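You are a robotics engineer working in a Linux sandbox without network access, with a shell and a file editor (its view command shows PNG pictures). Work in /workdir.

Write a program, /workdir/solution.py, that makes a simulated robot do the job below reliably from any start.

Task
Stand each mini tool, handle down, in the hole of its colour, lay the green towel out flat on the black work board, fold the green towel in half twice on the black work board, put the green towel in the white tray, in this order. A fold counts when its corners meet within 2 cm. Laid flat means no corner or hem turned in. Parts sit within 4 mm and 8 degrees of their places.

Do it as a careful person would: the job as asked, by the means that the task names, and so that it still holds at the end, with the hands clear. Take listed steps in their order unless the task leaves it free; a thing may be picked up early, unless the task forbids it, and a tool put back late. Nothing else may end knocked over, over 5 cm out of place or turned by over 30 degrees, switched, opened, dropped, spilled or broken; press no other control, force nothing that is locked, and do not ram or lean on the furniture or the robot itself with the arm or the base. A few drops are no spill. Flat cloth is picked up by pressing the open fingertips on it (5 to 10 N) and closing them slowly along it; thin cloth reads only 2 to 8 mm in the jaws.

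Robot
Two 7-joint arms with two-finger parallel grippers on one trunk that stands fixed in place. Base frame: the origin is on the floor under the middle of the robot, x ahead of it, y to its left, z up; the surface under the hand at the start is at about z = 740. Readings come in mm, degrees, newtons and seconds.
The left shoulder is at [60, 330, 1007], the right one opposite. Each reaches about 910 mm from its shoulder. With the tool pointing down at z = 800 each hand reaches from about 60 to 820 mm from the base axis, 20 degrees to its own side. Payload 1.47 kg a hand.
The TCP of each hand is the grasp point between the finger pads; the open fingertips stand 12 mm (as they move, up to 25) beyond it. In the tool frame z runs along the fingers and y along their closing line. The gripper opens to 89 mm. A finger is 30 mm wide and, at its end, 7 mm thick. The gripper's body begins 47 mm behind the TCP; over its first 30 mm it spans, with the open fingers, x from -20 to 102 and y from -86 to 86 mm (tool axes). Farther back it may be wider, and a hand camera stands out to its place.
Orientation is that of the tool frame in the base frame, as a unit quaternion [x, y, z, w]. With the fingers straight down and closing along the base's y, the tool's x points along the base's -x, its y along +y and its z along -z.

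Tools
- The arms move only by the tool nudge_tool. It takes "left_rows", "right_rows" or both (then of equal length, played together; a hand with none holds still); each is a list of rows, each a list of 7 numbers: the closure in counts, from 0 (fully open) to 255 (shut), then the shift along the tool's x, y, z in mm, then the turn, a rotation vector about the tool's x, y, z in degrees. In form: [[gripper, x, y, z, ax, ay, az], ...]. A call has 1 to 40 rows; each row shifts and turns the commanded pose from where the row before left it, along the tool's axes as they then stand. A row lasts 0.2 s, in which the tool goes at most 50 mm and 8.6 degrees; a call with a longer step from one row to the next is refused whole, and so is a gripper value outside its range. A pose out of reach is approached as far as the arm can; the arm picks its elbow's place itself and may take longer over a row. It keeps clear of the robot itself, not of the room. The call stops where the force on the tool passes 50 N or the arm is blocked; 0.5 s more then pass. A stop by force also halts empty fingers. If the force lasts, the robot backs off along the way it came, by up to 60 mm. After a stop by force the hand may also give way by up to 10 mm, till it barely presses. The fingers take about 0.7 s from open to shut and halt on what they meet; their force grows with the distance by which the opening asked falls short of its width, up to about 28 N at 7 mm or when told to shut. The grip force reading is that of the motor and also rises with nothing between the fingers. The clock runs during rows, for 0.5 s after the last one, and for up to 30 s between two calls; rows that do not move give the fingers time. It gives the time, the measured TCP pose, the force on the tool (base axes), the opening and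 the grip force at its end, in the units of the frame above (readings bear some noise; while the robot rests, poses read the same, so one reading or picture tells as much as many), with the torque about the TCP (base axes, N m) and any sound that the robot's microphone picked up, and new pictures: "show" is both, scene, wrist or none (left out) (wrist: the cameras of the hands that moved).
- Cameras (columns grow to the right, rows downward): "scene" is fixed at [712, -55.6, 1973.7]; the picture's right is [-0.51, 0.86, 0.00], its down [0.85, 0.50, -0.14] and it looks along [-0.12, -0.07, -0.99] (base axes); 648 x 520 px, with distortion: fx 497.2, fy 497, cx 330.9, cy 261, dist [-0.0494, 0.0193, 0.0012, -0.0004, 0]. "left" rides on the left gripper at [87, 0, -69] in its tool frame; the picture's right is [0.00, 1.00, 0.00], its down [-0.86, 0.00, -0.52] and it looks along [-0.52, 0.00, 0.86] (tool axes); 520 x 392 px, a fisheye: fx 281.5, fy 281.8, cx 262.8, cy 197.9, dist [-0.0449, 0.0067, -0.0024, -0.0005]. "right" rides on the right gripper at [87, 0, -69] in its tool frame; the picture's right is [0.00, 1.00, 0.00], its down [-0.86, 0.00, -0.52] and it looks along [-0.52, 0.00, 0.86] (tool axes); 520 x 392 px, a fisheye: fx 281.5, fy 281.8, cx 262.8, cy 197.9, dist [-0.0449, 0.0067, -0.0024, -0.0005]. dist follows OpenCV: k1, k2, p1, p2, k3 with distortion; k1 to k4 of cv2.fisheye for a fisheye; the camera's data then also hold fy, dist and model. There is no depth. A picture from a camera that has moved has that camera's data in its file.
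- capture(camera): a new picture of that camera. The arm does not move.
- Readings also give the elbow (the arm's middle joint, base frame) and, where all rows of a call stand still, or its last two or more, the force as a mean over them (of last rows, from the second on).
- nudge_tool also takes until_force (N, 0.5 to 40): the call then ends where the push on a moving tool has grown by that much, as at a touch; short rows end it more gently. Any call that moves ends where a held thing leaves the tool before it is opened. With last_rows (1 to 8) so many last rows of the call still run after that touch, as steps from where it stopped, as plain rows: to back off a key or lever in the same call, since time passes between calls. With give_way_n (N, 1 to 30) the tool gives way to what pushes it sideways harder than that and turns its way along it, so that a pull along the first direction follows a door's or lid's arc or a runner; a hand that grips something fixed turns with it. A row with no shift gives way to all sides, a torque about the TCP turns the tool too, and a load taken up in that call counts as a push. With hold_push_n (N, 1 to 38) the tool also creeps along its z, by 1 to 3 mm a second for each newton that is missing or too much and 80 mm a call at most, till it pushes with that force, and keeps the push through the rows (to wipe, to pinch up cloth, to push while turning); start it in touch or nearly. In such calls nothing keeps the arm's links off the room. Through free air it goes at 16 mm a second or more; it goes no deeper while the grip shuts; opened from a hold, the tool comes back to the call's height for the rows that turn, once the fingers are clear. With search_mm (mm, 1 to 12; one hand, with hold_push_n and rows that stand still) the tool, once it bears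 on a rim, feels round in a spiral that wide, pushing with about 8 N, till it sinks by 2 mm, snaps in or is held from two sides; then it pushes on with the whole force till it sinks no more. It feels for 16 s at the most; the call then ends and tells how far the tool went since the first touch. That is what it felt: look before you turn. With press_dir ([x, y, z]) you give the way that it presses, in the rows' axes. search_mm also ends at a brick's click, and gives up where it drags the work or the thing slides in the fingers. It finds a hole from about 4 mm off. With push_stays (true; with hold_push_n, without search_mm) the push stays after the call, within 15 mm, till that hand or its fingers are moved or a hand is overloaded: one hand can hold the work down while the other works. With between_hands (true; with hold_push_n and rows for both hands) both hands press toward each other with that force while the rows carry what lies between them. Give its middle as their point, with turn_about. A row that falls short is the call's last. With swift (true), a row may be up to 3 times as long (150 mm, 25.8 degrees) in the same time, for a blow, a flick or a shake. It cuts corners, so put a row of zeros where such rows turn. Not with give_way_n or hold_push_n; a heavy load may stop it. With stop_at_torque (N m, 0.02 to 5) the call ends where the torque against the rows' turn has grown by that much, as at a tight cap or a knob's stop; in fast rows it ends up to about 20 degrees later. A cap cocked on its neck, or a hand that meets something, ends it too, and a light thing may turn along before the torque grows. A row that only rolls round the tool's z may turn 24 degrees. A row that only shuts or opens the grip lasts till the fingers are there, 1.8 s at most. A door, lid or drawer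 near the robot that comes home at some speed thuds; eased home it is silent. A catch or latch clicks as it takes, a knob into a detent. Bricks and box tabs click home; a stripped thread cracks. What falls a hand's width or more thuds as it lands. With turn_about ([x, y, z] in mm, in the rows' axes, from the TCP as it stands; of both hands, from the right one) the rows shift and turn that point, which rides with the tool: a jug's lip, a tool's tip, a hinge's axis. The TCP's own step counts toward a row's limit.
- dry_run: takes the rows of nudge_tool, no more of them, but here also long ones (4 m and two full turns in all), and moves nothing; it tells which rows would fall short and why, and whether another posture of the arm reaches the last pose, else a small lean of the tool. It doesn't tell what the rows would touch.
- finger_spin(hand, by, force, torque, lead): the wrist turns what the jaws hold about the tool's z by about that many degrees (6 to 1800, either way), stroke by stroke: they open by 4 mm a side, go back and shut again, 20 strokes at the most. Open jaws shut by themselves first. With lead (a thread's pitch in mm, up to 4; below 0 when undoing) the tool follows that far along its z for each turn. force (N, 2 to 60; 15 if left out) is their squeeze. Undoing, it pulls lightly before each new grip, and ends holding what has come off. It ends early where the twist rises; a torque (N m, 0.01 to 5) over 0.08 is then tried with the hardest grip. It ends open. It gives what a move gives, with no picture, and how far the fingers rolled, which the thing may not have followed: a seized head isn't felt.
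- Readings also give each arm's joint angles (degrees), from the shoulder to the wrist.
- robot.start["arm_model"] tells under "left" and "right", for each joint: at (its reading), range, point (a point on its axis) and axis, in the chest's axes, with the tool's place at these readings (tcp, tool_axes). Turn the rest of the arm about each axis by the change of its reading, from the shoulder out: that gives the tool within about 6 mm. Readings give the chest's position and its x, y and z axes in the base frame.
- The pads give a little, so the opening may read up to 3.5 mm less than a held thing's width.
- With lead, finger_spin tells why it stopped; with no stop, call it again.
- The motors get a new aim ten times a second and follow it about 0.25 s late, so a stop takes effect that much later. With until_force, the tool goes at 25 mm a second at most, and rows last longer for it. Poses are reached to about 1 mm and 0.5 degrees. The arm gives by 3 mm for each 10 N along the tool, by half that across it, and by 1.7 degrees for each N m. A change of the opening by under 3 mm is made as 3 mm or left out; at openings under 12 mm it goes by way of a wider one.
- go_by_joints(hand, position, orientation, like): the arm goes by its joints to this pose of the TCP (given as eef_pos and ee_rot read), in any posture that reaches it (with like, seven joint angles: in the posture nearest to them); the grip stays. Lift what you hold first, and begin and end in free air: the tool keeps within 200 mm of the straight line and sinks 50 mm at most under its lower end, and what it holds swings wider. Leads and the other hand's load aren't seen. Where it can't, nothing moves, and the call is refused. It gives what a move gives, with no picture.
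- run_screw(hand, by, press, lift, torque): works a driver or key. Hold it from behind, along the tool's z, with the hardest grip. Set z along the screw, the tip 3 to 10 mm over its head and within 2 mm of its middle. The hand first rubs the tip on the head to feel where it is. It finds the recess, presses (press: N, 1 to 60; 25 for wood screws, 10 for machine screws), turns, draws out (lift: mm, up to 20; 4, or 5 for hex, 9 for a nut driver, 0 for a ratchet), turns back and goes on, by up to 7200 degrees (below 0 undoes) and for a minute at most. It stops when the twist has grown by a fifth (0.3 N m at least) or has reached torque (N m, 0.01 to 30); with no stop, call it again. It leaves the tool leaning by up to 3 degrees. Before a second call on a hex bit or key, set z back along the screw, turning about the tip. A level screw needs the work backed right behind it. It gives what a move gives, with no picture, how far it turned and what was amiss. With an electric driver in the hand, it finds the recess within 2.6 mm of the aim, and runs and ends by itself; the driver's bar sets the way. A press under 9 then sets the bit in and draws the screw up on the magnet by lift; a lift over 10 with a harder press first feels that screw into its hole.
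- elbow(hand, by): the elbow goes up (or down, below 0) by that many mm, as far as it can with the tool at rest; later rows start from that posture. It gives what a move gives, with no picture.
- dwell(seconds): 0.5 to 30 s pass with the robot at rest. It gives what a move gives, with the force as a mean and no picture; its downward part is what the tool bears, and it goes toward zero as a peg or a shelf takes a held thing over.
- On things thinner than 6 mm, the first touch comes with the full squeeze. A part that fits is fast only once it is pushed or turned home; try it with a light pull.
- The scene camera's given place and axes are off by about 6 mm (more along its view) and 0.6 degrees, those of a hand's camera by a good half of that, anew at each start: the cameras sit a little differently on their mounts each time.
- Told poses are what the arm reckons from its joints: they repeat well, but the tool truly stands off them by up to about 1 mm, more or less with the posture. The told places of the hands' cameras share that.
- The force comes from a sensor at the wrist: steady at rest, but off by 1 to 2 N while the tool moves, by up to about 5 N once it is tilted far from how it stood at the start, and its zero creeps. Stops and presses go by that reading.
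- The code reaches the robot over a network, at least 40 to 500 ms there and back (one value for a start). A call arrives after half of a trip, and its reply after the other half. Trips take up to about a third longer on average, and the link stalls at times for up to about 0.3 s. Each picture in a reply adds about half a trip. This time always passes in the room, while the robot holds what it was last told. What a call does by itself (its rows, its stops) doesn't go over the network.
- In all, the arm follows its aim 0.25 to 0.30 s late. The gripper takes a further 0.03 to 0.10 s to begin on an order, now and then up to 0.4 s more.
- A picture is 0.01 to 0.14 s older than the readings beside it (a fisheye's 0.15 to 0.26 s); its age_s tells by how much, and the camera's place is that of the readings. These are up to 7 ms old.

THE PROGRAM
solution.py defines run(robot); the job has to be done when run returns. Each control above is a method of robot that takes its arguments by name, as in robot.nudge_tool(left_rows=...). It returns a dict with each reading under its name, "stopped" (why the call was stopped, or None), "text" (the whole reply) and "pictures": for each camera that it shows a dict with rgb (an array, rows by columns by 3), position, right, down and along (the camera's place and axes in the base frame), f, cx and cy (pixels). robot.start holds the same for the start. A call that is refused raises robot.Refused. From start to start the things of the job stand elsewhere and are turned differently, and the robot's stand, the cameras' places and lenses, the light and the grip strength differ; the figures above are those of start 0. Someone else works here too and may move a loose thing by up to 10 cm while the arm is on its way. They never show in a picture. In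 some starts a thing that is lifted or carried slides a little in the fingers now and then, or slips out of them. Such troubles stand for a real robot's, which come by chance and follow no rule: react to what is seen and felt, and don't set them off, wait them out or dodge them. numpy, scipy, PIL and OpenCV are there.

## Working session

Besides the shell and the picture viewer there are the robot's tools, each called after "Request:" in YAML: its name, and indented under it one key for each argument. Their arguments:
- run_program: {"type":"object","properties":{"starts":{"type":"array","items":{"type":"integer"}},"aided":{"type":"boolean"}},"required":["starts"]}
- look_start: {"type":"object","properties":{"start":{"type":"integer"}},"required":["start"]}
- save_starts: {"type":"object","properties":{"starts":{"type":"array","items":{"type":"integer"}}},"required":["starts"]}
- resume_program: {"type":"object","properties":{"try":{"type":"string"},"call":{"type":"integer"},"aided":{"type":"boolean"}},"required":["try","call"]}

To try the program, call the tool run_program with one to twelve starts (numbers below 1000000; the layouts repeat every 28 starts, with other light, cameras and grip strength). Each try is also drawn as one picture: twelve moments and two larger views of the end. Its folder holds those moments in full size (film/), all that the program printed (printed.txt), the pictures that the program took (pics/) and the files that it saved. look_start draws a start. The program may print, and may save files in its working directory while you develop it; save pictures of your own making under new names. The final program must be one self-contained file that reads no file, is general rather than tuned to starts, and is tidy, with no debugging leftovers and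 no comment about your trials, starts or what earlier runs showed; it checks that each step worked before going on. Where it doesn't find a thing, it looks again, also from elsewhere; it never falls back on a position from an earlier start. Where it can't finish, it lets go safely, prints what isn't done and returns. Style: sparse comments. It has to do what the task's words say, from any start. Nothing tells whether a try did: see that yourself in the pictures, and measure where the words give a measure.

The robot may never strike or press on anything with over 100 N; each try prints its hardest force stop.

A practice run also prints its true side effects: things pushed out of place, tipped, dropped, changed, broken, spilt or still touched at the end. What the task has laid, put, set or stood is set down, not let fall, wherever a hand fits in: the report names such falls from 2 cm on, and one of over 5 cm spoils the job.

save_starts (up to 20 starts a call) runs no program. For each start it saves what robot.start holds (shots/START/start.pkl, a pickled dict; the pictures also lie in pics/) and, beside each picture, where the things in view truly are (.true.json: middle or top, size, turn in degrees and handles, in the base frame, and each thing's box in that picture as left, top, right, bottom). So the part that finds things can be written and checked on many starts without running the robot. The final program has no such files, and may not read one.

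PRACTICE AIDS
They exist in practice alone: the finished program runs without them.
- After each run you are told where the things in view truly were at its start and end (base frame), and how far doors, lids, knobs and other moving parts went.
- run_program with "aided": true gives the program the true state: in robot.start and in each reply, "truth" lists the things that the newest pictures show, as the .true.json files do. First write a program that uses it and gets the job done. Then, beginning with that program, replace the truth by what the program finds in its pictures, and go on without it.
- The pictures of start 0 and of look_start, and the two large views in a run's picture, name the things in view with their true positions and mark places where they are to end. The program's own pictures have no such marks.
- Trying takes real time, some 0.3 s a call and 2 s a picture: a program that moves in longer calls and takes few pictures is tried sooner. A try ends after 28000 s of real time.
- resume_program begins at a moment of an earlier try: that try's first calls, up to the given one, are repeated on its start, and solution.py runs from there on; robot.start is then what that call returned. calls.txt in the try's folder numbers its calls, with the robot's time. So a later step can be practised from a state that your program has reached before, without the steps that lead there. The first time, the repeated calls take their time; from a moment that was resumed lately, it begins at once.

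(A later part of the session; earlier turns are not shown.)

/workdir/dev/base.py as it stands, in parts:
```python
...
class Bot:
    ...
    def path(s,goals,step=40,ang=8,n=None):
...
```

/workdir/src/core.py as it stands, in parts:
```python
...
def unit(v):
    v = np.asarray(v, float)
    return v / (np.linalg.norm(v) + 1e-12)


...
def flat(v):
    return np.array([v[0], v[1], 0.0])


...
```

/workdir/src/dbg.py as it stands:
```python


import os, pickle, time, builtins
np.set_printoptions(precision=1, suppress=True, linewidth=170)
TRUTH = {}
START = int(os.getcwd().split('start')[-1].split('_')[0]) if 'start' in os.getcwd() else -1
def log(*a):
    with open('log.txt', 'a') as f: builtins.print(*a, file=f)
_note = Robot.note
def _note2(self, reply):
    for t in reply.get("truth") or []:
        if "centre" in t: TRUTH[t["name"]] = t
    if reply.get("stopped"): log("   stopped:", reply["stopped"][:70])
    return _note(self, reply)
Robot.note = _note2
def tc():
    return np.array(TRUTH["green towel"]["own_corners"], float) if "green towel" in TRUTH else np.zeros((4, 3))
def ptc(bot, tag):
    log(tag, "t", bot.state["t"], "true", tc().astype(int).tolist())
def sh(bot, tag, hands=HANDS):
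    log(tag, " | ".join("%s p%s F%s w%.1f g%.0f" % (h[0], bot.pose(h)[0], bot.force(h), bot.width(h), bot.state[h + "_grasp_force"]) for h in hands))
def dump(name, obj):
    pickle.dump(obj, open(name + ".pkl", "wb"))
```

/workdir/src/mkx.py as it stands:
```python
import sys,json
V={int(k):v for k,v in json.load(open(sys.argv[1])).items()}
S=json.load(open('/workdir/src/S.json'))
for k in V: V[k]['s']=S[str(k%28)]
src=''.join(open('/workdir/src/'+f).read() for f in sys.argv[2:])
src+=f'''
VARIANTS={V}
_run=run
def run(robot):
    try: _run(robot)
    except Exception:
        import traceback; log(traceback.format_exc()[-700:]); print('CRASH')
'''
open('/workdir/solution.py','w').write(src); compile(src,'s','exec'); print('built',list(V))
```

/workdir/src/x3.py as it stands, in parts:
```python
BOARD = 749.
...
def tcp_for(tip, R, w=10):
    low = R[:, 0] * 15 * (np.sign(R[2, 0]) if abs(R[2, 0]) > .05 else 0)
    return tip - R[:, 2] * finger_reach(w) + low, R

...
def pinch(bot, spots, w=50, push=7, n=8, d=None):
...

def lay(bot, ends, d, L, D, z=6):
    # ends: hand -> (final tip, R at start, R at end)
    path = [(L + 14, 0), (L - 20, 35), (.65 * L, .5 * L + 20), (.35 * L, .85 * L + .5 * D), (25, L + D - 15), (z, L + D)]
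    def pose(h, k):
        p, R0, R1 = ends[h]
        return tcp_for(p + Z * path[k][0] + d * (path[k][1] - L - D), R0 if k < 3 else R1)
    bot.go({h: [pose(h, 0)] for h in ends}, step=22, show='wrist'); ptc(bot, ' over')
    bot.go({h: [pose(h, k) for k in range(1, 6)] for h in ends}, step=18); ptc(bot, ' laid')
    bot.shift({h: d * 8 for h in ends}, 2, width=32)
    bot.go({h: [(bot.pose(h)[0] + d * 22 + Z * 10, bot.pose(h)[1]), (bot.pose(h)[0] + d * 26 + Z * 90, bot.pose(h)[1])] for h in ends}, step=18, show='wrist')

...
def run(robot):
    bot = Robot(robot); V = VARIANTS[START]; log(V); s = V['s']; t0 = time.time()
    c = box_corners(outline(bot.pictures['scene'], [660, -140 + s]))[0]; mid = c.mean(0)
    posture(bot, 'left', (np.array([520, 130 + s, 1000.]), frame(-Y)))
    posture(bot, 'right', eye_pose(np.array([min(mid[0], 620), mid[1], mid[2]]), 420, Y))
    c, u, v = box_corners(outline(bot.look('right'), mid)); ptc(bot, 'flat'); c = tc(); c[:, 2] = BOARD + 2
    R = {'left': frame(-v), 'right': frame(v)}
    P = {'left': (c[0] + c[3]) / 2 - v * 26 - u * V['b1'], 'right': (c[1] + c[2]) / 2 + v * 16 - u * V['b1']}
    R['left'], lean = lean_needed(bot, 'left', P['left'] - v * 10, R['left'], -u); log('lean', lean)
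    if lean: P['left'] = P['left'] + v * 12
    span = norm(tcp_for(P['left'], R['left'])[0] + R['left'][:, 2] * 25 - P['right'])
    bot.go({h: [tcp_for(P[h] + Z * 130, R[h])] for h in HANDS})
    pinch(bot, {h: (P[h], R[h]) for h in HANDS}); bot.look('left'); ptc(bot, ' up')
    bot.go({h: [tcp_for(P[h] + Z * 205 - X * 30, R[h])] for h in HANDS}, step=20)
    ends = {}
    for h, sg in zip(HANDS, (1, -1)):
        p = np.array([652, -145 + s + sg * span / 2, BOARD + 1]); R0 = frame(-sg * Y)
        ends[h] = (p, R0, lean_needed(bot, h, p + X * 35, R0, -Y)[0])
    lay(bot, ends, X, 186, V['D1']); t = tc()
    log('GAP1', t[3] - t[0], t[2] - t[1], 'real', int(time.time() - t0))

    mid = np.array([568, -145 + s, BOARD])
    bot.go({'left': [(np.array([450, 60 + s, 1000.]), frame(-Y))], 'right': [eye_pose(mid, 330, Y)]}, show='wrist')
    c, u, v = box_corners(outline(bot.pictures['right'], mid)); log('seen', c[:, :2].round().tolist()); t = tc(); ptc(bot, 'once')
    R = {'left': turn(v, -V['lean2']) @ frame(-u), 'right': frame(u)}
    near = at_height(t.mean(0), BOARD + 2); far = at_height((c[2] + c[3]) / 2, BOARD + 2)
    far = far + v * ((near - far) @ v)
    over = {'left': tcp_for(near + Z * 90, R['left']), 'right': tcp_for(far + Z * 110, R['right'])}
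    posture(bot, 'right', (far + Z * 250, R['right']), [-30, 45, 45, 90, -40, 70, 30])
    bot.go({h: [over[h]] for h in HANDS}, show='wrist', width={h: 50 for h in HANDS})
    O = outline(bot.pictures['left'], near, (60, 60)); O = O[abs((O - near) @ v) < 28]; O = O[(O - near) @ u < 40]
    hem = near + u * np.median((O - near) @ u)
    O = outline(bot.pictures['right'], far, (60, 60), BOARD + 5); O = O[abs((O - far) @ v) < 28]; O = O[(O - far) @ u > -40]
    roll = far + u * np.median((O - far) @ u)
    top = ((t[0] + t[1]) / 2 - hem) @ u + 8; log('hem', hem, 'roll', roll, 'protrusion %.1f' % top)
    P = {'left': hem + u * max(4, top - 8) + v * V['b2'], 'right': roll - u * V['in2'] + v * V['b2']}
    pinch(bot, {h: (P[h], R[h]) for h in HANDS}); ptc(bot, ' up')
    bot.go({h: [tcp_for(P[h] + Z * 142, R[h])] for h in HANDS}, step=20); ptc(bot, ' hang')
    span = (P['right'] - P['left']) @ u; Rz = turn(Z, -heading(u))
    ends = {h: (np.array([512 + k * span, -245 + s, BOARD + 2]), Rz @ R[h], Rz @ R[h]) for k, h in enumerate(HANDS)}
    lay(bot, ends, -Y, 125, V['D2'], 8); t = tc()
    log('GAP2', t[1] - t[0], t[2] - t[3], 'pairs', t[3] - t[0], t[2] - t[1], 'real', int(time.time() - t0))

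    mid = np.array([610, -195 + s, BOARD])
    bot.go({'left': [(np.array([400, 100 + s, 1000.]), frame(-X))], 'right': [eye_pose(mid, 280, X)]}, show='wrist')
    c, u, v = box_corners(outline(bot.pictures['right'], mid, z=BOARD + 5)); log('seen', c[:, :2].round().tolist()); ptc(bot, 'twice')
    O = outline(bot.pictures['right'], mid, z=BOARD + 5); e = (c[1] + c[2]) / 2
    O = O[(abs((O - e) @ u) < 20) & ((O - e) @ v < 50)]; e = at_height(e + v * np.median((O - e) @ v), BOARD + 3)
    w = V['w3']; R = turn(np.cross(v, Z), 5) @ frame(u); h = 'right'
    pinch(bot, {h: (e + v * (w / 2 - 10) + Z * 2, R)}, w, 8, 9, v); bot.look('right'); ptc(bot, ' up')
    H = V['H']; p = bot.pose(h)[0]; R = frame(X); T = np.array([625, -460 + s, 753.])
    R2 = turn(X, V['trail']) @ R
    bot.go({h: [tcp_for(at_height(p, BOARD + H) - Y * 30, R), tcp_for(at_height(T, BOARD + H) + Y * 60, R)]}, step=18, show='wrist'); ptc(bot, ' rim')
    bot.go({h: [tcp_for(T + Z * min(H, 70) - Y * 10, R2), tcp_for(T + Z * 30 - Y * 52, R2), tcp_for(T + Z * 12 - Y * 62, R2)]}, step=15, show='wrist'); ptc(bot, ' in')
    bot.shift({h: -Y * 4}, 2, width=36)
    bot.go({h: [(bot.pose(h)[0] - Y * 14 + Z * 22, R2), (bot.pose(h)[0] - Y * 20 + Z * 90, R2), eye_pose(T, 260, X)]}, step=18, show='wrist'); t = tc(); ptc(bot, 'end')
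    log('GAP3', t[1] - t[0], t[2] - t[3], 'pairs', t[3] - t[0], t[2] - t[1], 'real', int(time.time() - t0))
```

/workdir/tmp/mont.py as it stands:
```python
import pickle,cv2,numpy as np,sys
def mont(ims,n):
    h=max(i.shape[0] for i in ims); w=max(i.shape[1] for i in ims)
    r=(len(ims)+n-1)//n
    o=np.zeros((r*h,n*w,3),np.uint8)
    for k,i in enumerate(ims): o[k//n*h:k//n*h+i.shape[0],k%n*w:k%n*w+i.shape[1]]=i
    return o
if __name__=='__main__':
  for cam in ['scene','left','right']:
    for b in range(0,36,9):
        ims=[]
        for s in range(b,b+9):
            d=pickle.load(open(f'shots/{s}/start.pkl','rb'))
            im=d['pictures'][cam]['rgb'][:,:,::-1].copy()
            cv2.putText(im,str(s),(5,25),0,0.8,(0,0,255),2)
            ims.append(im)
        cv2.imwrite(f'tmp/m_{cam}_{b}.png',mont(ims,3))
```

View /workdir/tmp/s.png

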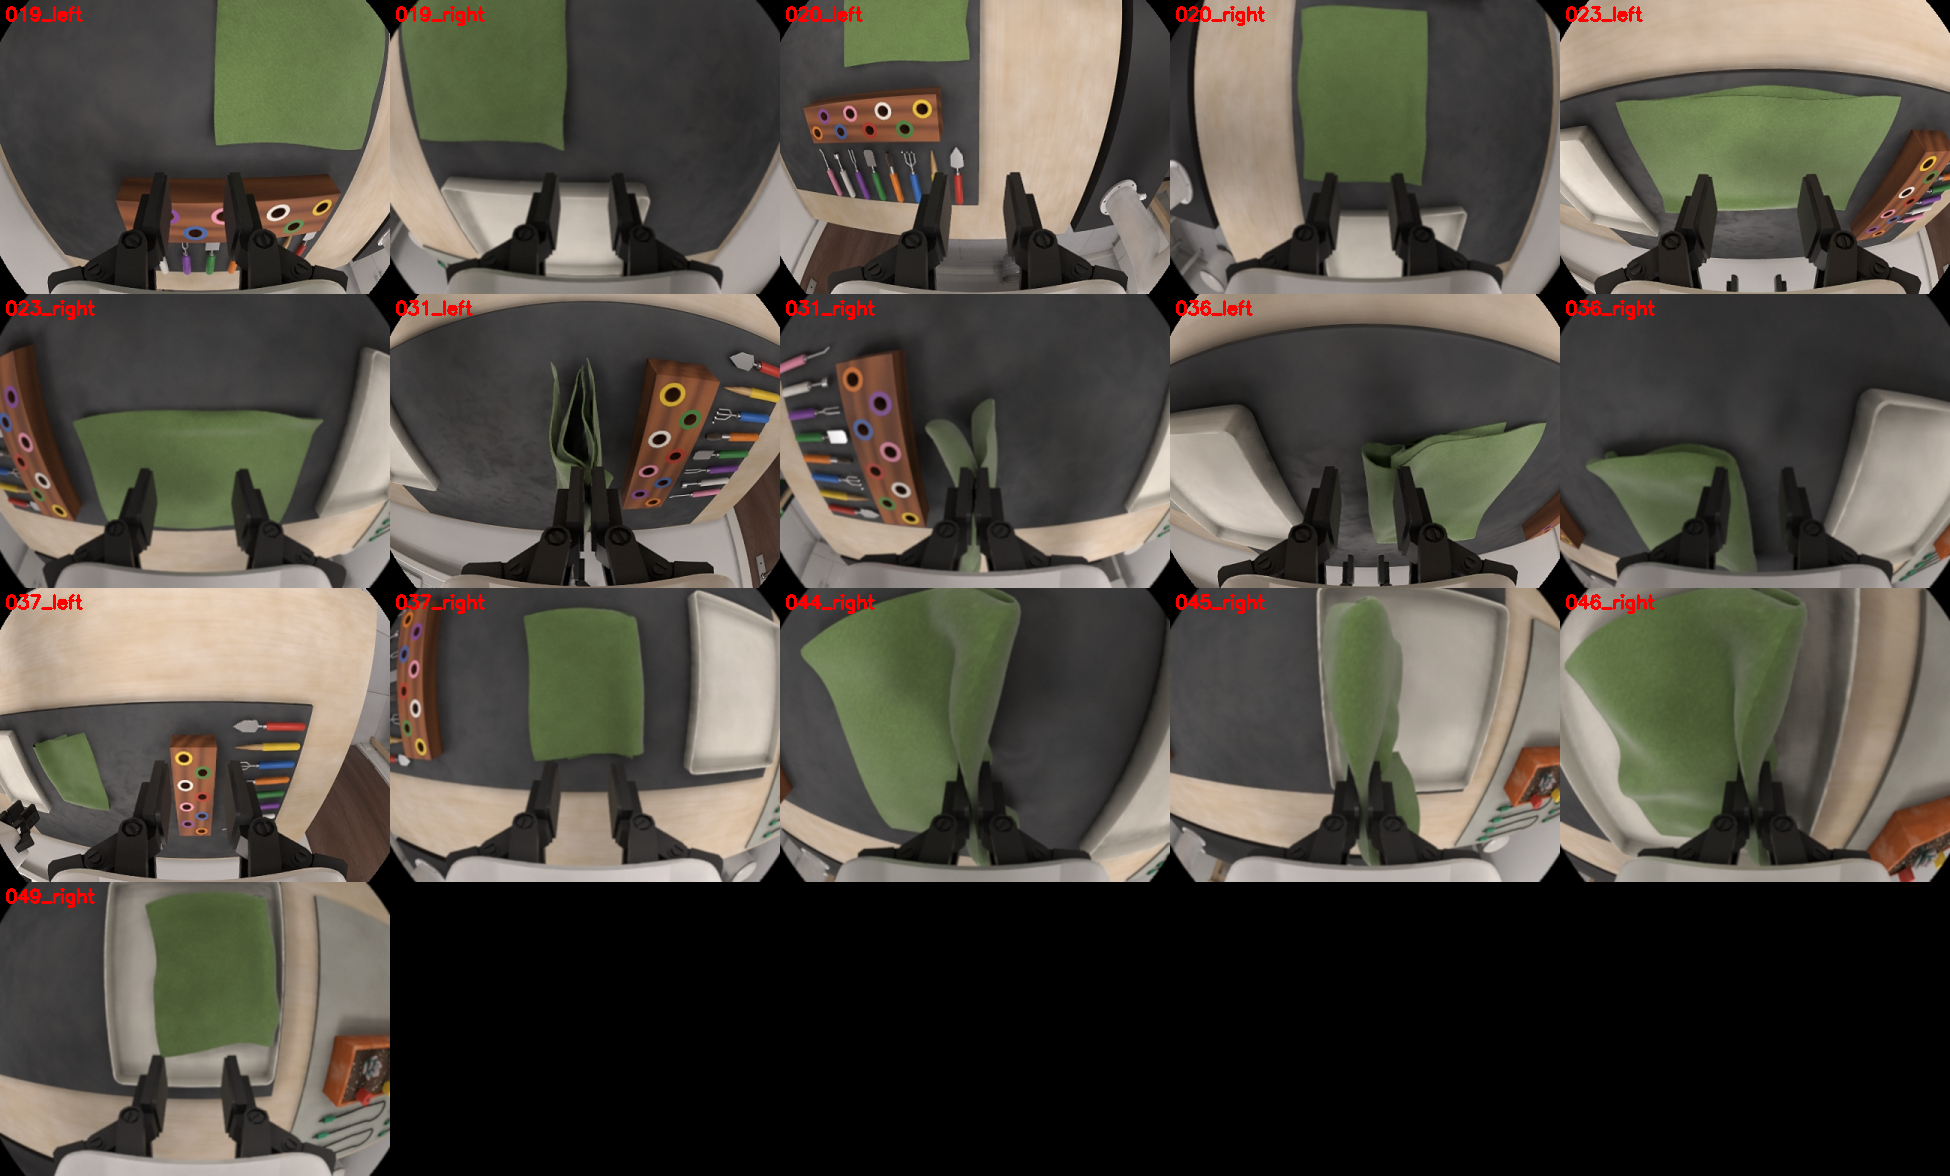

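```bash
cd /workdir; for s in 11 6 18 13 39; do echo $s; grep -hE "true" runs/012_start$s/log.txt | sed -n 5,13p | cut -c1-100; done; python3 - <<'E'
import cv2,sys
sys.path.insert(0,'tmp')
from mont import mont
import glob
ims=[]
for s in (11,6,13,39,25):
    for pat in ('031_left','031_right','036_left','036_right'):
        f=sorted(glob.glob(f'runs/012_start{s}/pics/*.png'))
        names=[x.split('/')[-1][:-4] for x in f]
        ref=[x.split('/')[-1][:-4] for x in sorted(glob.glob('runs/012_start18/pics/*.png'))]
        im=cv2.imread(f[ref.index(pat)])[40:300,90:430]; im=cv2.resize(im,None,fx=1.1,fy=1.1); cv2.putText(im,f'{s} {pat}',(5,20),0,.6,(0,0,255),2); ims.append(im)
cv2.imwrite('tmp/s.png',mont(ims,4))
E
```

```text
11
once t 44.1 true [[467, 17, 752], [461, -282, 753], [467, -289, 750], [469, 10, 750]]
 up t 65.4 true [[455, -12, 751], [462, -252, 753], [469, -265, 750], [462, -13, 750]]
 hang t 67.4 true [[458, -106, 775], [466, -162, 769], [462, -159, 761], [469, -116, 775]]
 over t 69.9 true [[497, 13, 773], [502, -32, 770], [499, -26, 759], [511, -5, 773]]
 laid t 74.1 true [[493, -121, 750], [503, -155, 750], [497, -143, 750], [497, -141, 752]]
twice t 81.3 true [[494, -125, 751], [505, -154, 750], [499, -141, 750], [499, -138, 751]]
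 up t 89.0 true [[492, -114, 752], [504, -139, 750], [499, -125, 750], [498, -123, 751]]
 rim t 92.5 true [[524, -304, 753], [526, -313, 750], [526, -303, 750], [533, -301, 752]]
 in t 95.4 true [[521, -404, 757], [526, -411, 754], [526, -402, 756], [533, -400, 757]]
6
once t 37.4 true [[459, 12, 751], [460, -288, 754], [464, -291, 750], [468, 8, 750]]
 up t 58.6 true [[452, -15, 751], [467, -268, 754], [471, -268, 750], [460, -10, 750]]
 hang t 60.9 true [[451, -125, 771], [460, -173, 771], [464, -130, 764], [455, -124, 761]]
 over t 62.5 true [[501, -39, 768], [513, -73, 764], [518, -39, 759], [508, -35, 758]]
 laid t 66.3 true [[502, -119, 753], [513, -135, 750], [520, -117, 750], [510, -112, 750]]
twice t 72.2 true [[508, -116, 753], [517, -134, 750], [526, -115, 750], [516, -110, 751]]
 up t 80.6 true [[485, -150, 750], [508, -146, 750], [514, -126, 750], [503, -124, 751]]
 rim t 84.1 true [[509, -345, 777], [522, -347, 778], [523, -333, 762], [509, -335, 765]]
 in t 87.2 true [[506, -436, 754], [523, -434, 754], [525, -412, 754], [511, -416, 754]]
18
once t 38.0 true [[460, 13, 751], [460, -287, 754], [466, -291, 750], [467, 8, 750]]
 up t 58.2 true [[457, -13, 751], [461, -266, 754], [467, -268, 750], [467, -14, 750]]
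 hang t 60.2 true [[454, -130, 769], [456, -171, 776], [463, -151, 770], [470, -146, 763]]
 over t 63.0 true [[502, -10, 766], [502, -45, 773], [514, -17, 765], [513, -15, 760]]
 laid t 67.1 true [[503, -116, 751], [504, -170, 750], [513, -150, 750], [514, -118, 750]]
twice t 73.3 true [[499, -120, 750], [502, -170, 750], [511, -150, 750], [511, -118, 750]]
 up t 81.3 true [[492, -130, 750], [501, -187, 750], [507, -160, 750], [504, -127, 750]]
 rim t 85.4 true [[544, -420, 793], [578, -439, 801], [555, -415, 809], [550, -405, 786]]
 in t 88.7 true [[520, -417, 754], [568, -493, 754], [549, -435, 754], [554, -432, 754]]
13
once t 47.2 true [[462, 13, 751], [461, -287, 754], [468, -290, 750], [469, 8, 750]]
 up t 69.4 true [[456, -13, 751], [459, -264, 754], [465, -268, 750], [465, -15, 750]]
 hang t 71.8 true [[465, -133, 767], [461, -179, 773], [457, -177, 770], [476, -144, 761]]
 over t 75.0 true [[512, -15, 766], [504, -42, 772], [500, -40, 766], [521, -15, 760]]
 laid t 79.8 true [[499, -124, 751], [507, -167, 750], [496, -154, 750], [510, -126, 750]]
twice t 88.7 true [[503, -130, 751], [508, -166, 750], [497, -153, 750], [514, -129, 750]]
 up t 97.9 true [[502, -125, 751], [507, -159, 750], [497, -146, 750], [513, -123, 750]]
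 rim t 101.9 true [[513, -301, 752], [522, -330, 751], [510, -313, 750], [523, -289, 750]]
 in t 105.6 true [[512, -399, 756], [516, -427, 754], [513, -395, 754], [528, -376, 756]]
39
once t 46.0 true [[461, 15, 751], [460, -285, 754], [468, -291, 750], [469, 9, 750]]
 up t 64.3 true [[453, -13, 751], [466, -263, 754], [473, -266, 750], [462, -11, 750]]
 hang t 66.6 true [[460, -121, 769], [468, -164, 770], [476, -158, 766], [461, -120, 762]]
 over t 69.0 true [[508, 5, 763], [514, -14, 764], [524, -9, 760], [511, 0, 757]]
 laid t 73.8 true [[507, -117, 750], [521, -132, 750], [529, -124, 751], [512, -113, 750]]
twice t 80.8 true [[510, -116, 750], [521, -132, 750], [530, -123, 751], [516, -112, 750]]
 up t 90.5 true [[509, -125, 752], [520, -136, 750], [529, -126, 751], [515, -116, 751]]
 rim t 95.1 true [[577, -433, 774], [562, -475, 785], [585, -430, 764], [581, -430, 760]]
 in t 99.0 true [[549, -406, 755], [534, -467, 754], [569, -402, 754], [558, -395, 754]]
```

View /workdir/tmp/s.png

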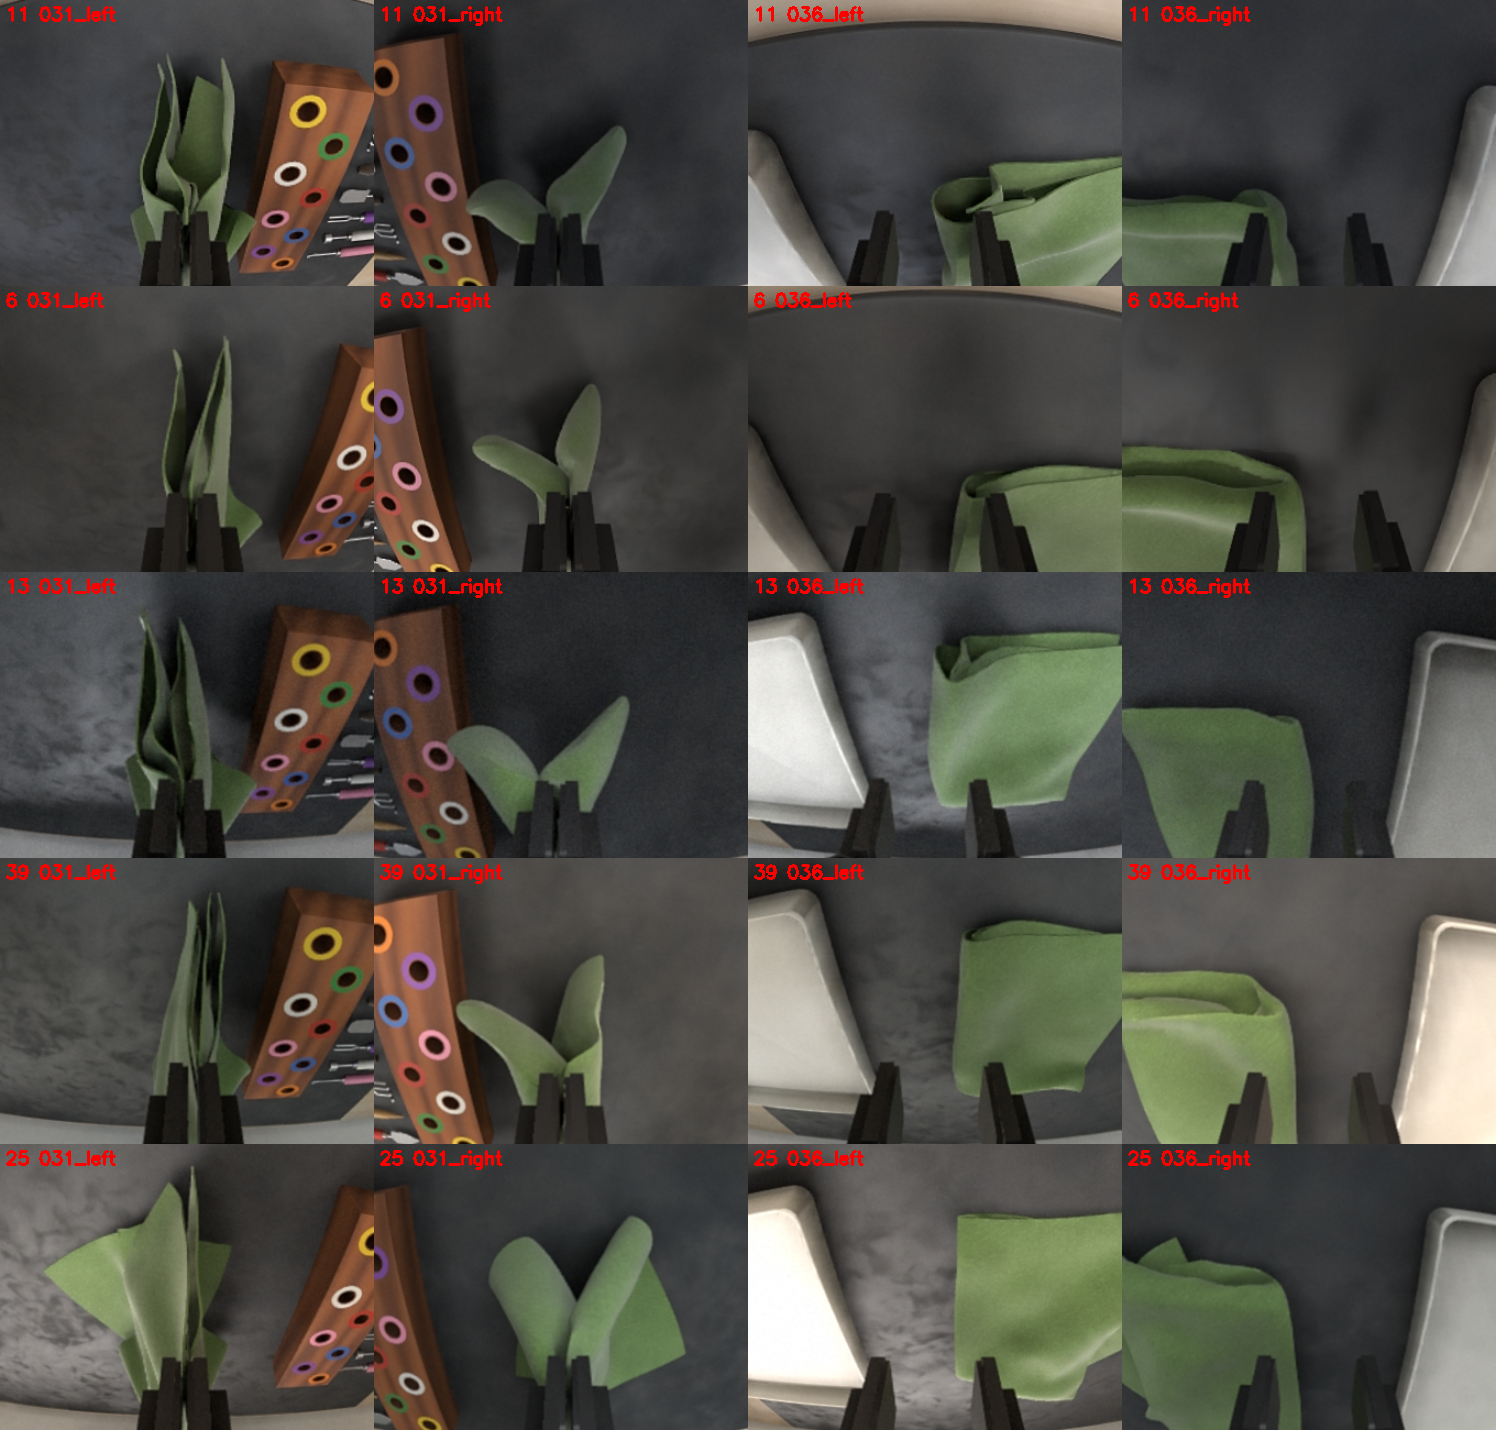

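```bash
cd /workdir/src; python3 - <<'E'
s=open('x3.py').read()
s=s.replace("def lay(bot, ends, d, L, D, z=6):","def lay(bot, ends, d, L, D, z=6, brush=False):")
s=s.replace("    def pose(h, k):","    if brush: path = [(L + 14, 0), (L - 12, 20), (L - 36, 20 + D), (.42 * L, .66 * L + D), (22, L + D - 12), (z, L + D)]\n    def pose(h, k):")
s=s.replace("""c = tc(); c[:, 2] = BOARD + 2
""","""c = tc(); c[:, 2] = BOARD + 2
    u = unit(c[3] + c[2] - c[0] - c[1]); v = np.cross(Z, u); m = c.mean(0)
""")
s=s.replace("P = {'left': (c[0] + c[3]) / 2 - v * 26 - u * V['b1'], 'right': (c[1] + c[2]) / 2 + v * 16 - u * V['b1']}","P = {'left': m + v * 124 - u * V['b1'], 'right': m - v * 134 - u * V['b1']}")
s=s.replace("t = tc(); ptc(bot, 'once')","t = tc(); ptc(bot, 'once'); v = unit(flat(t[0] + t[3] - t[1] - t[2])); u = np.cross(v, Z)")
s=s.replace("hem + u * max(4, top - 8)","hem + u * max(5, top - V['clear'])")
s=s.replace("'right': roll - u * V['in2'] + v * V['b2']}","'right': roll - u * V['in2'] + v * (V['b2'] + V['skew'])}")
s=s.replace("lay(bot, ends, -Y, 125, V['D2'], 8)","lay(bot, ends, -Y, 125, V['D2'], 8, V['brush'])")
s=s.replace("span = (P['right'] - P['left']) @ u;","span = (P['right'] - P['left']) @ u + V['ds'];")
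s=s.replace("T + Z * 30 - Y * 52, R2), tcp_for(T + Z * 12 - Y * 62, R2)","T + Z * 30 - Y * 42, R2), tcp_for(T + Z * 12 - Y * 50, R2)")
s=s.replace("pinch(bot, {h: (e + v * (w / 2 - 10) + Z * 2, R)}, w, 8, 9, v)","pinch(bot, {h: (e + v * (w / 2 - 10) + Z * 2, R)}, w, 8, 12, v * V['anchor'])")
open('x3.py','w').write(s)
import json
V={}
T=[(6,0,3,14,16,0),(6,1,3,14,16,0),(6,0,7,20,22,0),(6,1,7,20,16,0),(8,1,5,14,22,-6),(8,0,5,20,16,-6),(6,1,5,14,16,4),(8,1,5,20,22,0)]
for i,s in enumerate([11,6,18,13,25,39,34,46]):
    b1,br,b2,le,in2,ds=T[i]
    V[s]=dict(b1=b1,D1=70,D2=100,brush=br,b2=b2,lean2=le,in2=in2,ds=ds,clear=10,skew=2,w3=[56,66][i%2],anchor=[1,1.15][i//4],H=[60,72][(i//2)%2],trail=0)
json.dump(V,open('v.json','w'))
E
python3 mkx.py v.json core.py dbg.py x3.py
cat > /workdir/src/rep.sh <<'E'
#!/bin/bash
cd /workdir; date; for d in runs/$1_start*; do echo "== ${d#runs/}"; grep -hE "${2:-^\{|GAP|stopped|Error|Trouble|raised|protr|Refused}" $d/log.txt | sed -E "s/p\[[^]]*\] F\[[^]]*\] //g; s/'//g; s/hem \[.*protrusion/protr/; s/ +/ /g; s/ real [0-9]+//" | tr '\n' ';' ; echo; done
E
chmod +x rep.sh
```

```text
built [11, 6, 18, 13, 25, 39, 34, 46]
```

Request:
run_program:
  starts: [11,6,18,13,25,39,34,46]
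  aided: true

```text
start 11: the program ran to its end; ended at 98 s after 36 calls; force stops 0; side effects: none; picture: runs/013_start11/film.png
truly, at the start (base frame, mm): mini trowel middle [485.0, 230.0, 756.0], turned 179.0 degrees; mini dibber middle [529.0, 234.0, 756.0], turned 179.0 degrees; mini rake middle [573.0, 232.0, 758.0], turned 179.0 degrees; mini brush middle [617.0, 236.0, 756.0], turned 178.0 degrees; mini spade middle [661.0, 234.0, 756.0], turned 179.0 degrees; mini lifter middle [705.0, 233.0, 756.0], turned 179.0 degrees; mini tamper middle [749.0, 238.0, 756.0], turned 179.0 degrees; mini pick middle [793.0, 232.0, 756.0], turned 180.0 degrees; green towel middle [680.0, -180.0, 750.0], its own corners [[477.0, -7.0, 750.0], [453.0, -306.0, 752.0], [874.0, -345.0, 750.0], [898.0, -46.0, 750.0]], 100% lying open; black work board top [725.0, -135.0, 749.0], turned -90.0 degrees; tray top [625.0, -460.0, 753.0], turned -90.0 degrees
truly, at the end (base frame, mm): mini trowel middle [485.0, 230.0, 756.0], turned 179.0 degrees; mini dibber middle [529.0, 234.0, 756.0], turned 179.0 degrees; mini rake middle [573.0, 232.0, 758.0], turned 179.0 degrees; mini brush middle [617.0, 236.0, 756.0], turned 178.0 degrees; mini spade middle [661.0, 234.0, 756.0], turned 179.0 degrees; mini lifter middle [705.0, 233.0, 756.0], turned 179.0 degrees; mini tamper middle [749.0, 238.0, 756.0], turned 179.0 degrees; mini pick middle [793.0, 232.0, 756.0], turned 180.0 degrees; green towel middle [640.0, -408.0, 767.0], its own corners [[505.0, -406.0, 754.0], [536.0, -374.0, 754.0], [616.0, -315.0, 750.0], [659.0, -269.0, 750.0]], 34% lying open; black work board top [725.0, -135.0, 749.0], turned -90.0 degrees; tray top [625.0, -460.0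, 753.0], turned -90.0 degrees; white tray middle [625.0, -460.0, 764.0], turned -90.0 degrees; tool block middle [640.0, 93.0, 769.0], turned 0.0 degrees; tube end middle [377.0, -719.0, 755.0], turned 37.0 degrees; tube end middle [333.0, -719.0, 755.0], turned 48.0 degrees; planted trough middle [495.0, -810.0, 790.0], turned -90.0 degrees

start 6: the program ran to its end; ended at 98 s after 36 calls; force stops 0; side effects: none; picture: runs/013_start6/film.png
truly, at the start (base frame, mm): mini trowel middle [485.0, 230.0, 756.0], turned 179.0 degrees; mini dibber middle [529.0, 234.0, 756.0], turned 179.0 degrees; mini rake middle [573.0, 232.0, 758.0], turned 179.0 degrees; mini brush middle [617.0, 236.0, 756.0], turned 178.0 degrees; mini spade middle [661.0, 234.0, 756.0], turned 179.0 degrees; mini lifter middle [705.0, 233.0, 756.0], turned 179.0 degrees; mini tamper middle [749.0, 238.0, 756.0], turned 179.0 degrees; mini pick middle [793.0, 232.0, 756.0], turned 180.0 degrees; green towel middle [669.0, -176.0, 750.0], its own corners [[460.0, -11.0, 750.0], [447.0, -311.0, 752.0], [869.0, -333.0, 750.0], [882.0, -33.0, 750.0]], 100% lying open; black work board top [725.0, -135.0, 749.0], turned -90.0 degrees; tray top [625.0, -460.0, 753.0], turned -90.0 degrees; white tray middle [625.0, -460.0, 764.0], turned -90.0 degrees; black work board middle [725.0, -135.0, 744.0], turned -90.0 degrees
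truly, at the end (base frame, mm): mini trowel middle [485.0, 230.0, 756.0], turned 179.0 degrees; mini dibber middle [529.0, 234.0, 756.0], turned 179.0 degrees; mini rake middle [573.0, 232.0, 758.0], turned 179.0 degrees; mini brush middle [617.0, 236.0, 756.0], turned 178.0 degrees; mini spade middle [661.0, 234.0, 756.0], turned 179.0 degrees; mini lifter middle [705.0, 233.0, 756.0], turned 179.0 degrees; mini tamper middle [749.0, 238.0, 756.0], turned 179.0 degrees; mini pick middle [793.0, 232.0, 756.0], turned 180.0 degrees; green towel middle [635.0, -429.0, 765.0], its own corners [[511.0, -393.0, 756.0], [503.0, -393.0, 754.0], [600.0, -349.0, 750.0], [676.0, -301.0, 750.0]], 35% lying open; black work board top [725.0, -135.0, 749.0], turned -90.0 degrees; tray top [625.0, -460.0, 753.0], turned -90.0 degrees; white tray middle [625.0, -460.0, 764.0], turned -90.0 degrees; tool block middle [640.0, 93.0, 769.0], turned 0.0 degrees; tube end middle [377.0, -719.0, 755.0], turned 37.0 degrees; tube end middle [333.0, -719.0, 755.0], turned 48.0 degrees; planted trough middle [495.0, -810.0, 790.0], turned -90.0 degrees

start 18: the program ran to its end; ended at 96 s after 36 calls; force stops 0; side effects: none; picture: runs/013_start18/film.png
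truly, at the start (base frame, mm): mini trowel middle [485.0, 230.0, 756.0], turned 179.0 degrees; mini dibber middle [529.0, 234.0, 756.0], turned 179.0 degrees; mini rake middle [573.0, 232.0, 758.0], turned 179.0 degrees; mini brush middle [617.0, 236.0, 756.0], turned 178.0 degrees; mini spade middle [661.0, 234.0, 756.0], turned 179.0 degrees; mini lifter middle [705.0, 233.0, 756.0], turned 179.0 degrees; mini tamper middle [749.0, 238.0, 756.0], turned 179.0 degrees; mini pick middle [793.0, 232.0, 756.0], turned 180.0 degrees; green towel middle [703.0, -131.0, 750.0], its own corners [[490.0, 29.0, 750.0], [484.0, -271.0, 752.0], [906.0, -284.0, 750.0], [913.0, 16.0, 750.0]], 100% lying open; black work board top [725.0, -135.0, 749.0], turned -90.0 degrees; tray top [625.0, -460.0, 753.0], turned -90.0 degrees; black work board middle [725.0, -135.0, 744.0], turned -90.0 degrees; tool block middle [640.0, 93.0, 769.0], turned 0.0 degrees; white tray middle [625.0, -460.0, 764.0], turned -90.0 degrees
truly, at the end (base frame, mm): mini trowel middle [485.0, 230.0, 756.0], turned 179.0 degrees; mini dibber middle [529.0, 234.0, 756.0], turned 179.0 degrees; mini rake middle [573.0, 232.0, 758.0], turned 179.0 degrees; mini brush middle [617.0, 236.0, 756.0], turned 178.0 degrees; mini spade middle [661.0, 234.0, 756.0], turned 179.0 degrees; mini lifter middle [705.0, 233.0, 756.0], turned 179.0 degrees; mini tamper middle [749.0, 238.0, 756.0], turned 179.0 degrees; mini pick middle [793.0, 232.0, 756.0], turned 180.0 degrees; green towel middle [632.0, -468.0, 764.0], its own corners [[559.0, -373.0, 755.0], [556.0, -454.0, 754.0], [532.0, -400.0, 754.0], [516.0, -383.0, 754.0]], 30% lying open; black work board top [725.0, -135.0, 749.0], turned -90.0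 degrees; tray top [625.0, -460.0, 753.0], turned -90.0 degrees; white tray middle [625.0, -460.0, 764.0], turned -90.0 degrees; tool block middle [640.0, 93.0, 769.0], turned 0.0 degrees; tube end middle [377.0, -719.0, 755.0], turned 37.0 degrees; tube end middle [333.0, -719.0, 755.0], turned 48.0 degrees; planted trough middle [495.0, -810.0, 790.0], turned -90.0 degrees

start 13: the program ran to its end; ended at 112 s after 36 calls; force stops 0; side effects: none; picture: runs/013_start13/film.png
truly, at the start (base frame, mm): mini trowel middle [485.0, 230.0, 756.0], turned 179.0 degrees; mini dibber middle [529.0, 234.0, 756.0], turned 179.0 degrees; mini rake middle [573.0, 232.0, 758.0], turned 179.0 degrees; mini brush middle [617.0, 236.0, 756.0], turned 178.0 degrees; mini spade middle [661.0, 234.0, 756.0], turned 179.0 degrees; mini lifter middle [705.0, 233.0, 756.0], turned 179.0 degrees; mini tamper middle [749.0, 238.0, 756.0], turned 179.0 degrees; mini pick middle [793.0, 232.0, 756.0], turned 180.0 degrees; green towel middle [654.0, -160.0, 750.0], its own corners [[422.0, -30.0, 744.0], [456.0, -328.0, 752.0], [876.0, -284.0, 750.0], [842.0, 14.0, 750.0]], 100% lying open; black work board top [725.0, -135.0, 749.0], turned -90.0 degrees; tray top [625.0, -460.0, 753.0], turned -90.0 degrees; black work board middle [725.0, -135.0, 744.0], turned -90.0 degrees; tool block middle [640.0, 93.0, 769.0], turned 0.0 degrees; white tray middle [625.0, -460.0, 764.0], turned -90.0 degrees
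truly, at the end (base frame, mm): mini trowel middle [485.0, 230.0, 756.0], turned 179.0 degrees; mini dibber middle [529.0, 234.0, 756.0], turned 179.0 degrees; mini rake middle [573.0, 232.0, 758.0], turned 179.0 degrees; mini brush middle [617.0, 236.0, 756.0], turned 178.0 degrees; mini spade middle [661.0, 234.0, 756.0], turned 179.0 degrees; mini lifter middle [705.0, 233.0, 756.0], turned 179.0 degrees; mini tamper middle [749.0, 238.0, 756.0], turned 179.0 degrees; mini pick middle [793.0, 232.0, 756.0], turned 180.0 degrees; green towel middle [634.0, -412.0, 766.0], its own corners [[522.0, -435.0, 756.0], [499.0, -432.0, 754.0], [593.0, -347.0, 750.0], [695.0, -246.0, 755.0]], 37% lying open; black work board top [725.0, -135.0, 749.0], turned -90.0 degrees; tray top [625.0, -460.0, 753.0], turned -90.0 degrees; white tray middle [625.0, -460.0, 764.0], turned -90.0 degrees; tool block middle [640.0, 93.0, 769.0], turned 0.0 degrees; tube end middle [377.0, -719.0, 755.0], turned 37.0 degrees; tube end middle [333.0, -719.0, 755.0], turned 48.0 degrees; planted trough middle [495.0, -810.0, 790.0], turned -90.0 degrees

start 25: the program ran to its end; ended at 88 s after 36 calls; force stops 0; side effects: none; picture: runs/013_start25/film.png
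truly, at the start (base frame, mm): mini trowel middle [485.0, 280.0, 756.0], turned 179.0 degrees; mini dibber middle [529.0, 284.0, 756.0], turned 179.0 degrees; mini rake middle [573.0, 282.0, 758.0], turned 179.0 degrees; mini brush middle [617.0, 286.0, 756.0], turned 178.0 degrees; mini spade middle [661.0, 284.0, 756.0], turned 179.0 degrees; mini lifter middle [705.0, 283.0, 756.0], turned 179.0 degrees; mini tamper middle [749.0, 288.0, 756.0], turned 179.0 degrees; mini pick middle [793.0, 282.0, 756.0], turned 180.0 degrees; green towel middle [614.0, -86.0, 749.0], its own corners [[399.0, 70.0, 741.0], [399.0, -230.0, 742.0], [821.0, -235.0, 750.0], [821.0, 65.0, 750.0]], 100% lying open; black work board top [725.0, -85.0, 749.0], turned -90.0 degrees; tray top [625.0, -410.0, 753.0], turned -90.0 degrees; tool block middle [640.0, 143.0, 769.0], turned 0.0 degrees
truly, at the end (base frame, mm): mini trowel middle [485.0, 280.0, 756.0], turned 179.0 degrees; mini dibber middle [529.0, 284.0, 756.0], turned 179.0 degrees; mini rake middle [573.0, 282.0, 758.0], turned 179.0 degrees; mini brush middle [617.0, 286.0, 756.0], turned 178.0 degrees; mini spade middle [661.0, 284.0, 756.0], turned 179.0 degrees; mini lifter middle [705.0, 283.0, 756.0], turned 179.0 degrees; mini tamper middle [749.0, 288.0, 756.0], turned 179.0 degrees; mini pick middle [793.0, 282.0, 756.0], turned 180.0 degrees; green towel middle [629.0, -416.0, 758.0], its own corners [[516.0, -360.0, 756.0], [545.0, -352.0, 754.0], [526.0, -354.0, 754.0], [508.0, -357.0, 754.0]], 27% lying open; black work board top [725.0, -85.0, 749.0], turned -90.0 degrees; tray top [625.0, -410.0, 753.0], turned -90.0 degrees; white tray middle [625.0, -410.0, 764.0], turned -90.0 degrees; tool block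 middle [640.0, 143.0, 769.0], turned 0.0 degrees; tube end middle [377.0, -669.0, 755.0], turned 37.0 degrees; tube end middle [333.0, -669.0, 755.0], turned 48.0 degrees; planted trough middle [495.0, -760.0, 790.0], turned -90.0 degrees

start 39: the program ran to its end; ended at 48 s after 21 calls; force stops 0; side effects: none; picture: runs/013_start39/film.png
truly, at the start (base frame, mm): mini trowel middle [485.0, 230.0, 756.0], turned 179.0 degrees; mini dibber middle [529.0, 234.0, 756.0], turned 179.0 degrees; mini rake middle [573.0, 232.0, 758.0], turned 179.0 degrees; mini brush middle [617.0, 236.0, 756.0], turned 178.0 degrees; mini spade middle [661.0, 234.0, 756.0], turned 179.0 degrees; mini lifter middle [705.0, 233.0, 756.0], turned 179.0 degrees; mini tamper middle [749.0, 238.0, 756.0], turned 179.0 degrees; mini pick middle [793.0, 232.0, 756.0], turned 180.0 degrees; green towel middle [680.0, -180.0, 750.0], its own corners [[477.0, -7.0, 750.0], [453.0, -306.0, 752.0], [874.0, -345.0, 750.0], [898.0, -46.0, 750.0]], 100% lying open; black work board top [725.0, -135.0, 749.0], turned -90.0 degrees; tray top [625.0, -460.0, 753.0], turned -90.0 degrees; tool block middle [640.0, 93.0, 769.0], turned 0.0 degrees; black work board middle [725.0, -135.0, 744.0], turned -90.0 degrees
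truly, at the end (base frame, mm): mini trowel middle [485.0, 230.0, 756.0], turned 179.0 degrees; mini dibber middle [529.0, 234.0, 756.0], turned 179.0 degrees; mini rake middle [573.0, 232.0, 758.0], turned 179.0 degrees; mini brush middle [617.0, 236.0, 756.0], turned 178.0 degrees; mini spade middle [661.0, 234.0, 756.0], turned 179.0 degrees; mini lifter middle [705.0, 233.0, 756.0], turned 179.0 degrees; mini tamper middle [749.0, 238.0, 756.0], turned 179.0 degrees; mini pick middle [793.0, 232.0, 756.0], turned 180.0 degrees; green towel middle [591.0, -180.0, 759.0], its own corners [[602.0, -32.0, 750.0], [567.0, -325.0, 750.0], [612.0, -328.0, 750.0], [640.0, -33.0, 750.0]], 27% lying open; black work board top [725.0, -135.0, 749.0], turned -90.0 degrees; tray top [625.0, -460.0, 753.0], turned -90.0 degrees; black work board middle [725.0, -135.0, 744.0], turned -90.0 degrees; tool block middle [640.0, 93.0, 769.0], turned 0.0 degrees; white tray middle [625.0, -460.0, 764.0], turned -90.0 degrees
CRASH

start 34: the program ran to its end; ended at 21 s after 8 calls; force stops 0; side effects: none; picture: runs/013_start34/film.png
truly, at the start (base frame, mm): mini trowel middle [485.0, 230.0, 756.0], turned 179.0 degrees; mini dibber middle [529.0, 234.0, 756.0], turned 179.0 degrees; mini rake middle [573.0, 232.0, 758.0], turned 179.0 degrees; mini brush middle [617.0, 236.0, 756.0], turned 178.0 degrees; mini spade middle [661.0, 234.0, 756.0], turned 179.0 degrees; mini lifter middle [705.0, 233.0, 756.0], turned 179.0 degrees; mini tamper middle [749.0, 238.0, 756.0], turned 179.0 degrees; mini pick middle [793.0, 232.0, 756.0], turned 180.0 degrees; green towel middle [669.0, -176.0, 750.0], its own corners [[460.0, -11.0, 750.0], [447.0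, -311.0, 752.0], [869.0, -333.0, 750.0], [882.0, -33.0, 750.0]], 100% lying open; black work board top [725.0, -135.0, 749.0], turned -90.0 degrees; tray top [625.0, -460.0, 753.0], turned -90.0 degrees; black work board middle [725.0, -135.0, 744.0], turned -90.0 degrees; white tray middle [625.0, -460.0, 764.0], turned -90.0 degrees
truly, at the end (base frame, mm): mini trowel middle [485.0, 230.0, 756.0], turned 179.0 degrees; mini dibber middle [529.0, 234.0, 756.0], turned 179.0 degrees; mini rake middle [573.0, 232.0, 758.0], turned 179.0 degrees; mini brush middle [617.0, 236.0, 756.0], turned 178.0 degrees; mini spade middle [661.0, 234.0, 756.0], turned 179.0 degrees; mini lifter middle [705.0, 233.0, 756.0], turned 179.0 degrees; mini tamper middle [749.0, 238.0, 756.0], turned 179.0 degrees; mini pick middle [793.0, 232.0, 756.0], turned 180.0 degrees; green towel middle [669.0, -176.0, 750.0], its own corners [[460.0, -11.0, 750.0], [447.0, -311.0, 752.0], [869.0, -333.0, 750.0], [882.0, -33.0, 750.0]], 100% lying open; black work board top [725.0, -135.0, 749.0], turned -90.0 degrees; tray top [625.0, -460.0, 753.0], turned -90.0 degrees; black work board middle [725.0, -135.0, 744.0], turned -90.0 degrees; tool block middle [640.0, 93.0, 769.0], turned 0.0 degrees; white tray middle [625.0, -460.0, 764.0], turned -90.0 degrees
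CRASH

start 46: the program ran to its end; ended at 110 s after 36 calls; force stops 0; side effects: none; picture: runs/013_start46/film.png
truly, at the start (base frame, mm): mini trowel middle [485.0, 230.0, 756.0], turned 179.0 degrees; mini dibber middle [529.0, 234.0, 756.0], turned 179.0 degrees; mini rake middle [573.0, 232.0, 758.0], turned 179.0 degrees; mini brush middle [617.0, 236.0, 756.0], turned 178.0 degrees; mini spade middle [661.0, 234.0, 756.0], turned 179.0 degrees; mini lifter middle [705.0, 233.0, 756.0], turned 179.0 degrees; mini tamper middle [749.0, 238.0, 756.0], turned 179.0 degrees; mini pick middle [793.0, 232.0, 756.0], turned 180.0 degrees; green towel middle [703.0, -131.0, 750.0], its own corners [[490.0, 29.0, 750.0], [484.0, -271.0, 752.0], [906.0, -284.0, 750.0], [913.0, 16.0, 750.0]], 100% lying open; black work board top [725.0, -135.0, 749.0], turned -90.0 degrees; tray top [625.0, -460.0, 753.0], turned -90.0 degrees; white tray middle [625.0, -460.0, 764.0], turned -90.0 degrees
truly, at the end (base frame, mm): mini trowel middle [485.0, 230.0, 756.0], turned 179.0 degrees; mini dibber middle [529.0, 234.0, 756.0], turned 179.0 degrees; mini rake middle [573.0, 232.0, 758.0], turned 179.0 degrees; mini brush middle [617.0, 236.0, 756.0], turned 178.0 degrees; mini spade middle [661.0, 234.0, 756.0], turned 179.0 degrees; mini lifter middle [705.0, 233.0, 756.0], turned 179.0 degrees; mini tamper middle [749.0, 238.0, 756.0], turned 179.0 degrees; mini pick middle [793.0, 232.0, 756.0], turned 180.0 degrees; green towel middle [622.0, -471.0, 757.0], its own corners [[535.0, -418.0, 760.0], [527.0, -401.0, 754.0], [498.0, -402.0, 755.0], [528.0, -394.0, 757.0]], 30% lying open; black work board top [725.0, -135.0, 749.0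], turned -90.0 degrees; tray top [625.0, -460.0, 753.0], turned -90.0 degrees; white tray middle [625.0, -460.0, 764.0], turned -90.0 degrees; tool block middle [640.0, 93.0, 769.0], turned 0.0 degrees; tube end middle [377.0, -719.0, 755.0], turned 37.0 degrees; tube end middle [333.0, -719.0, 755.0], turned 48.0 degrees; planted trough middle [495.0, -810.0, 790.0], turned -90.0 degrees
```

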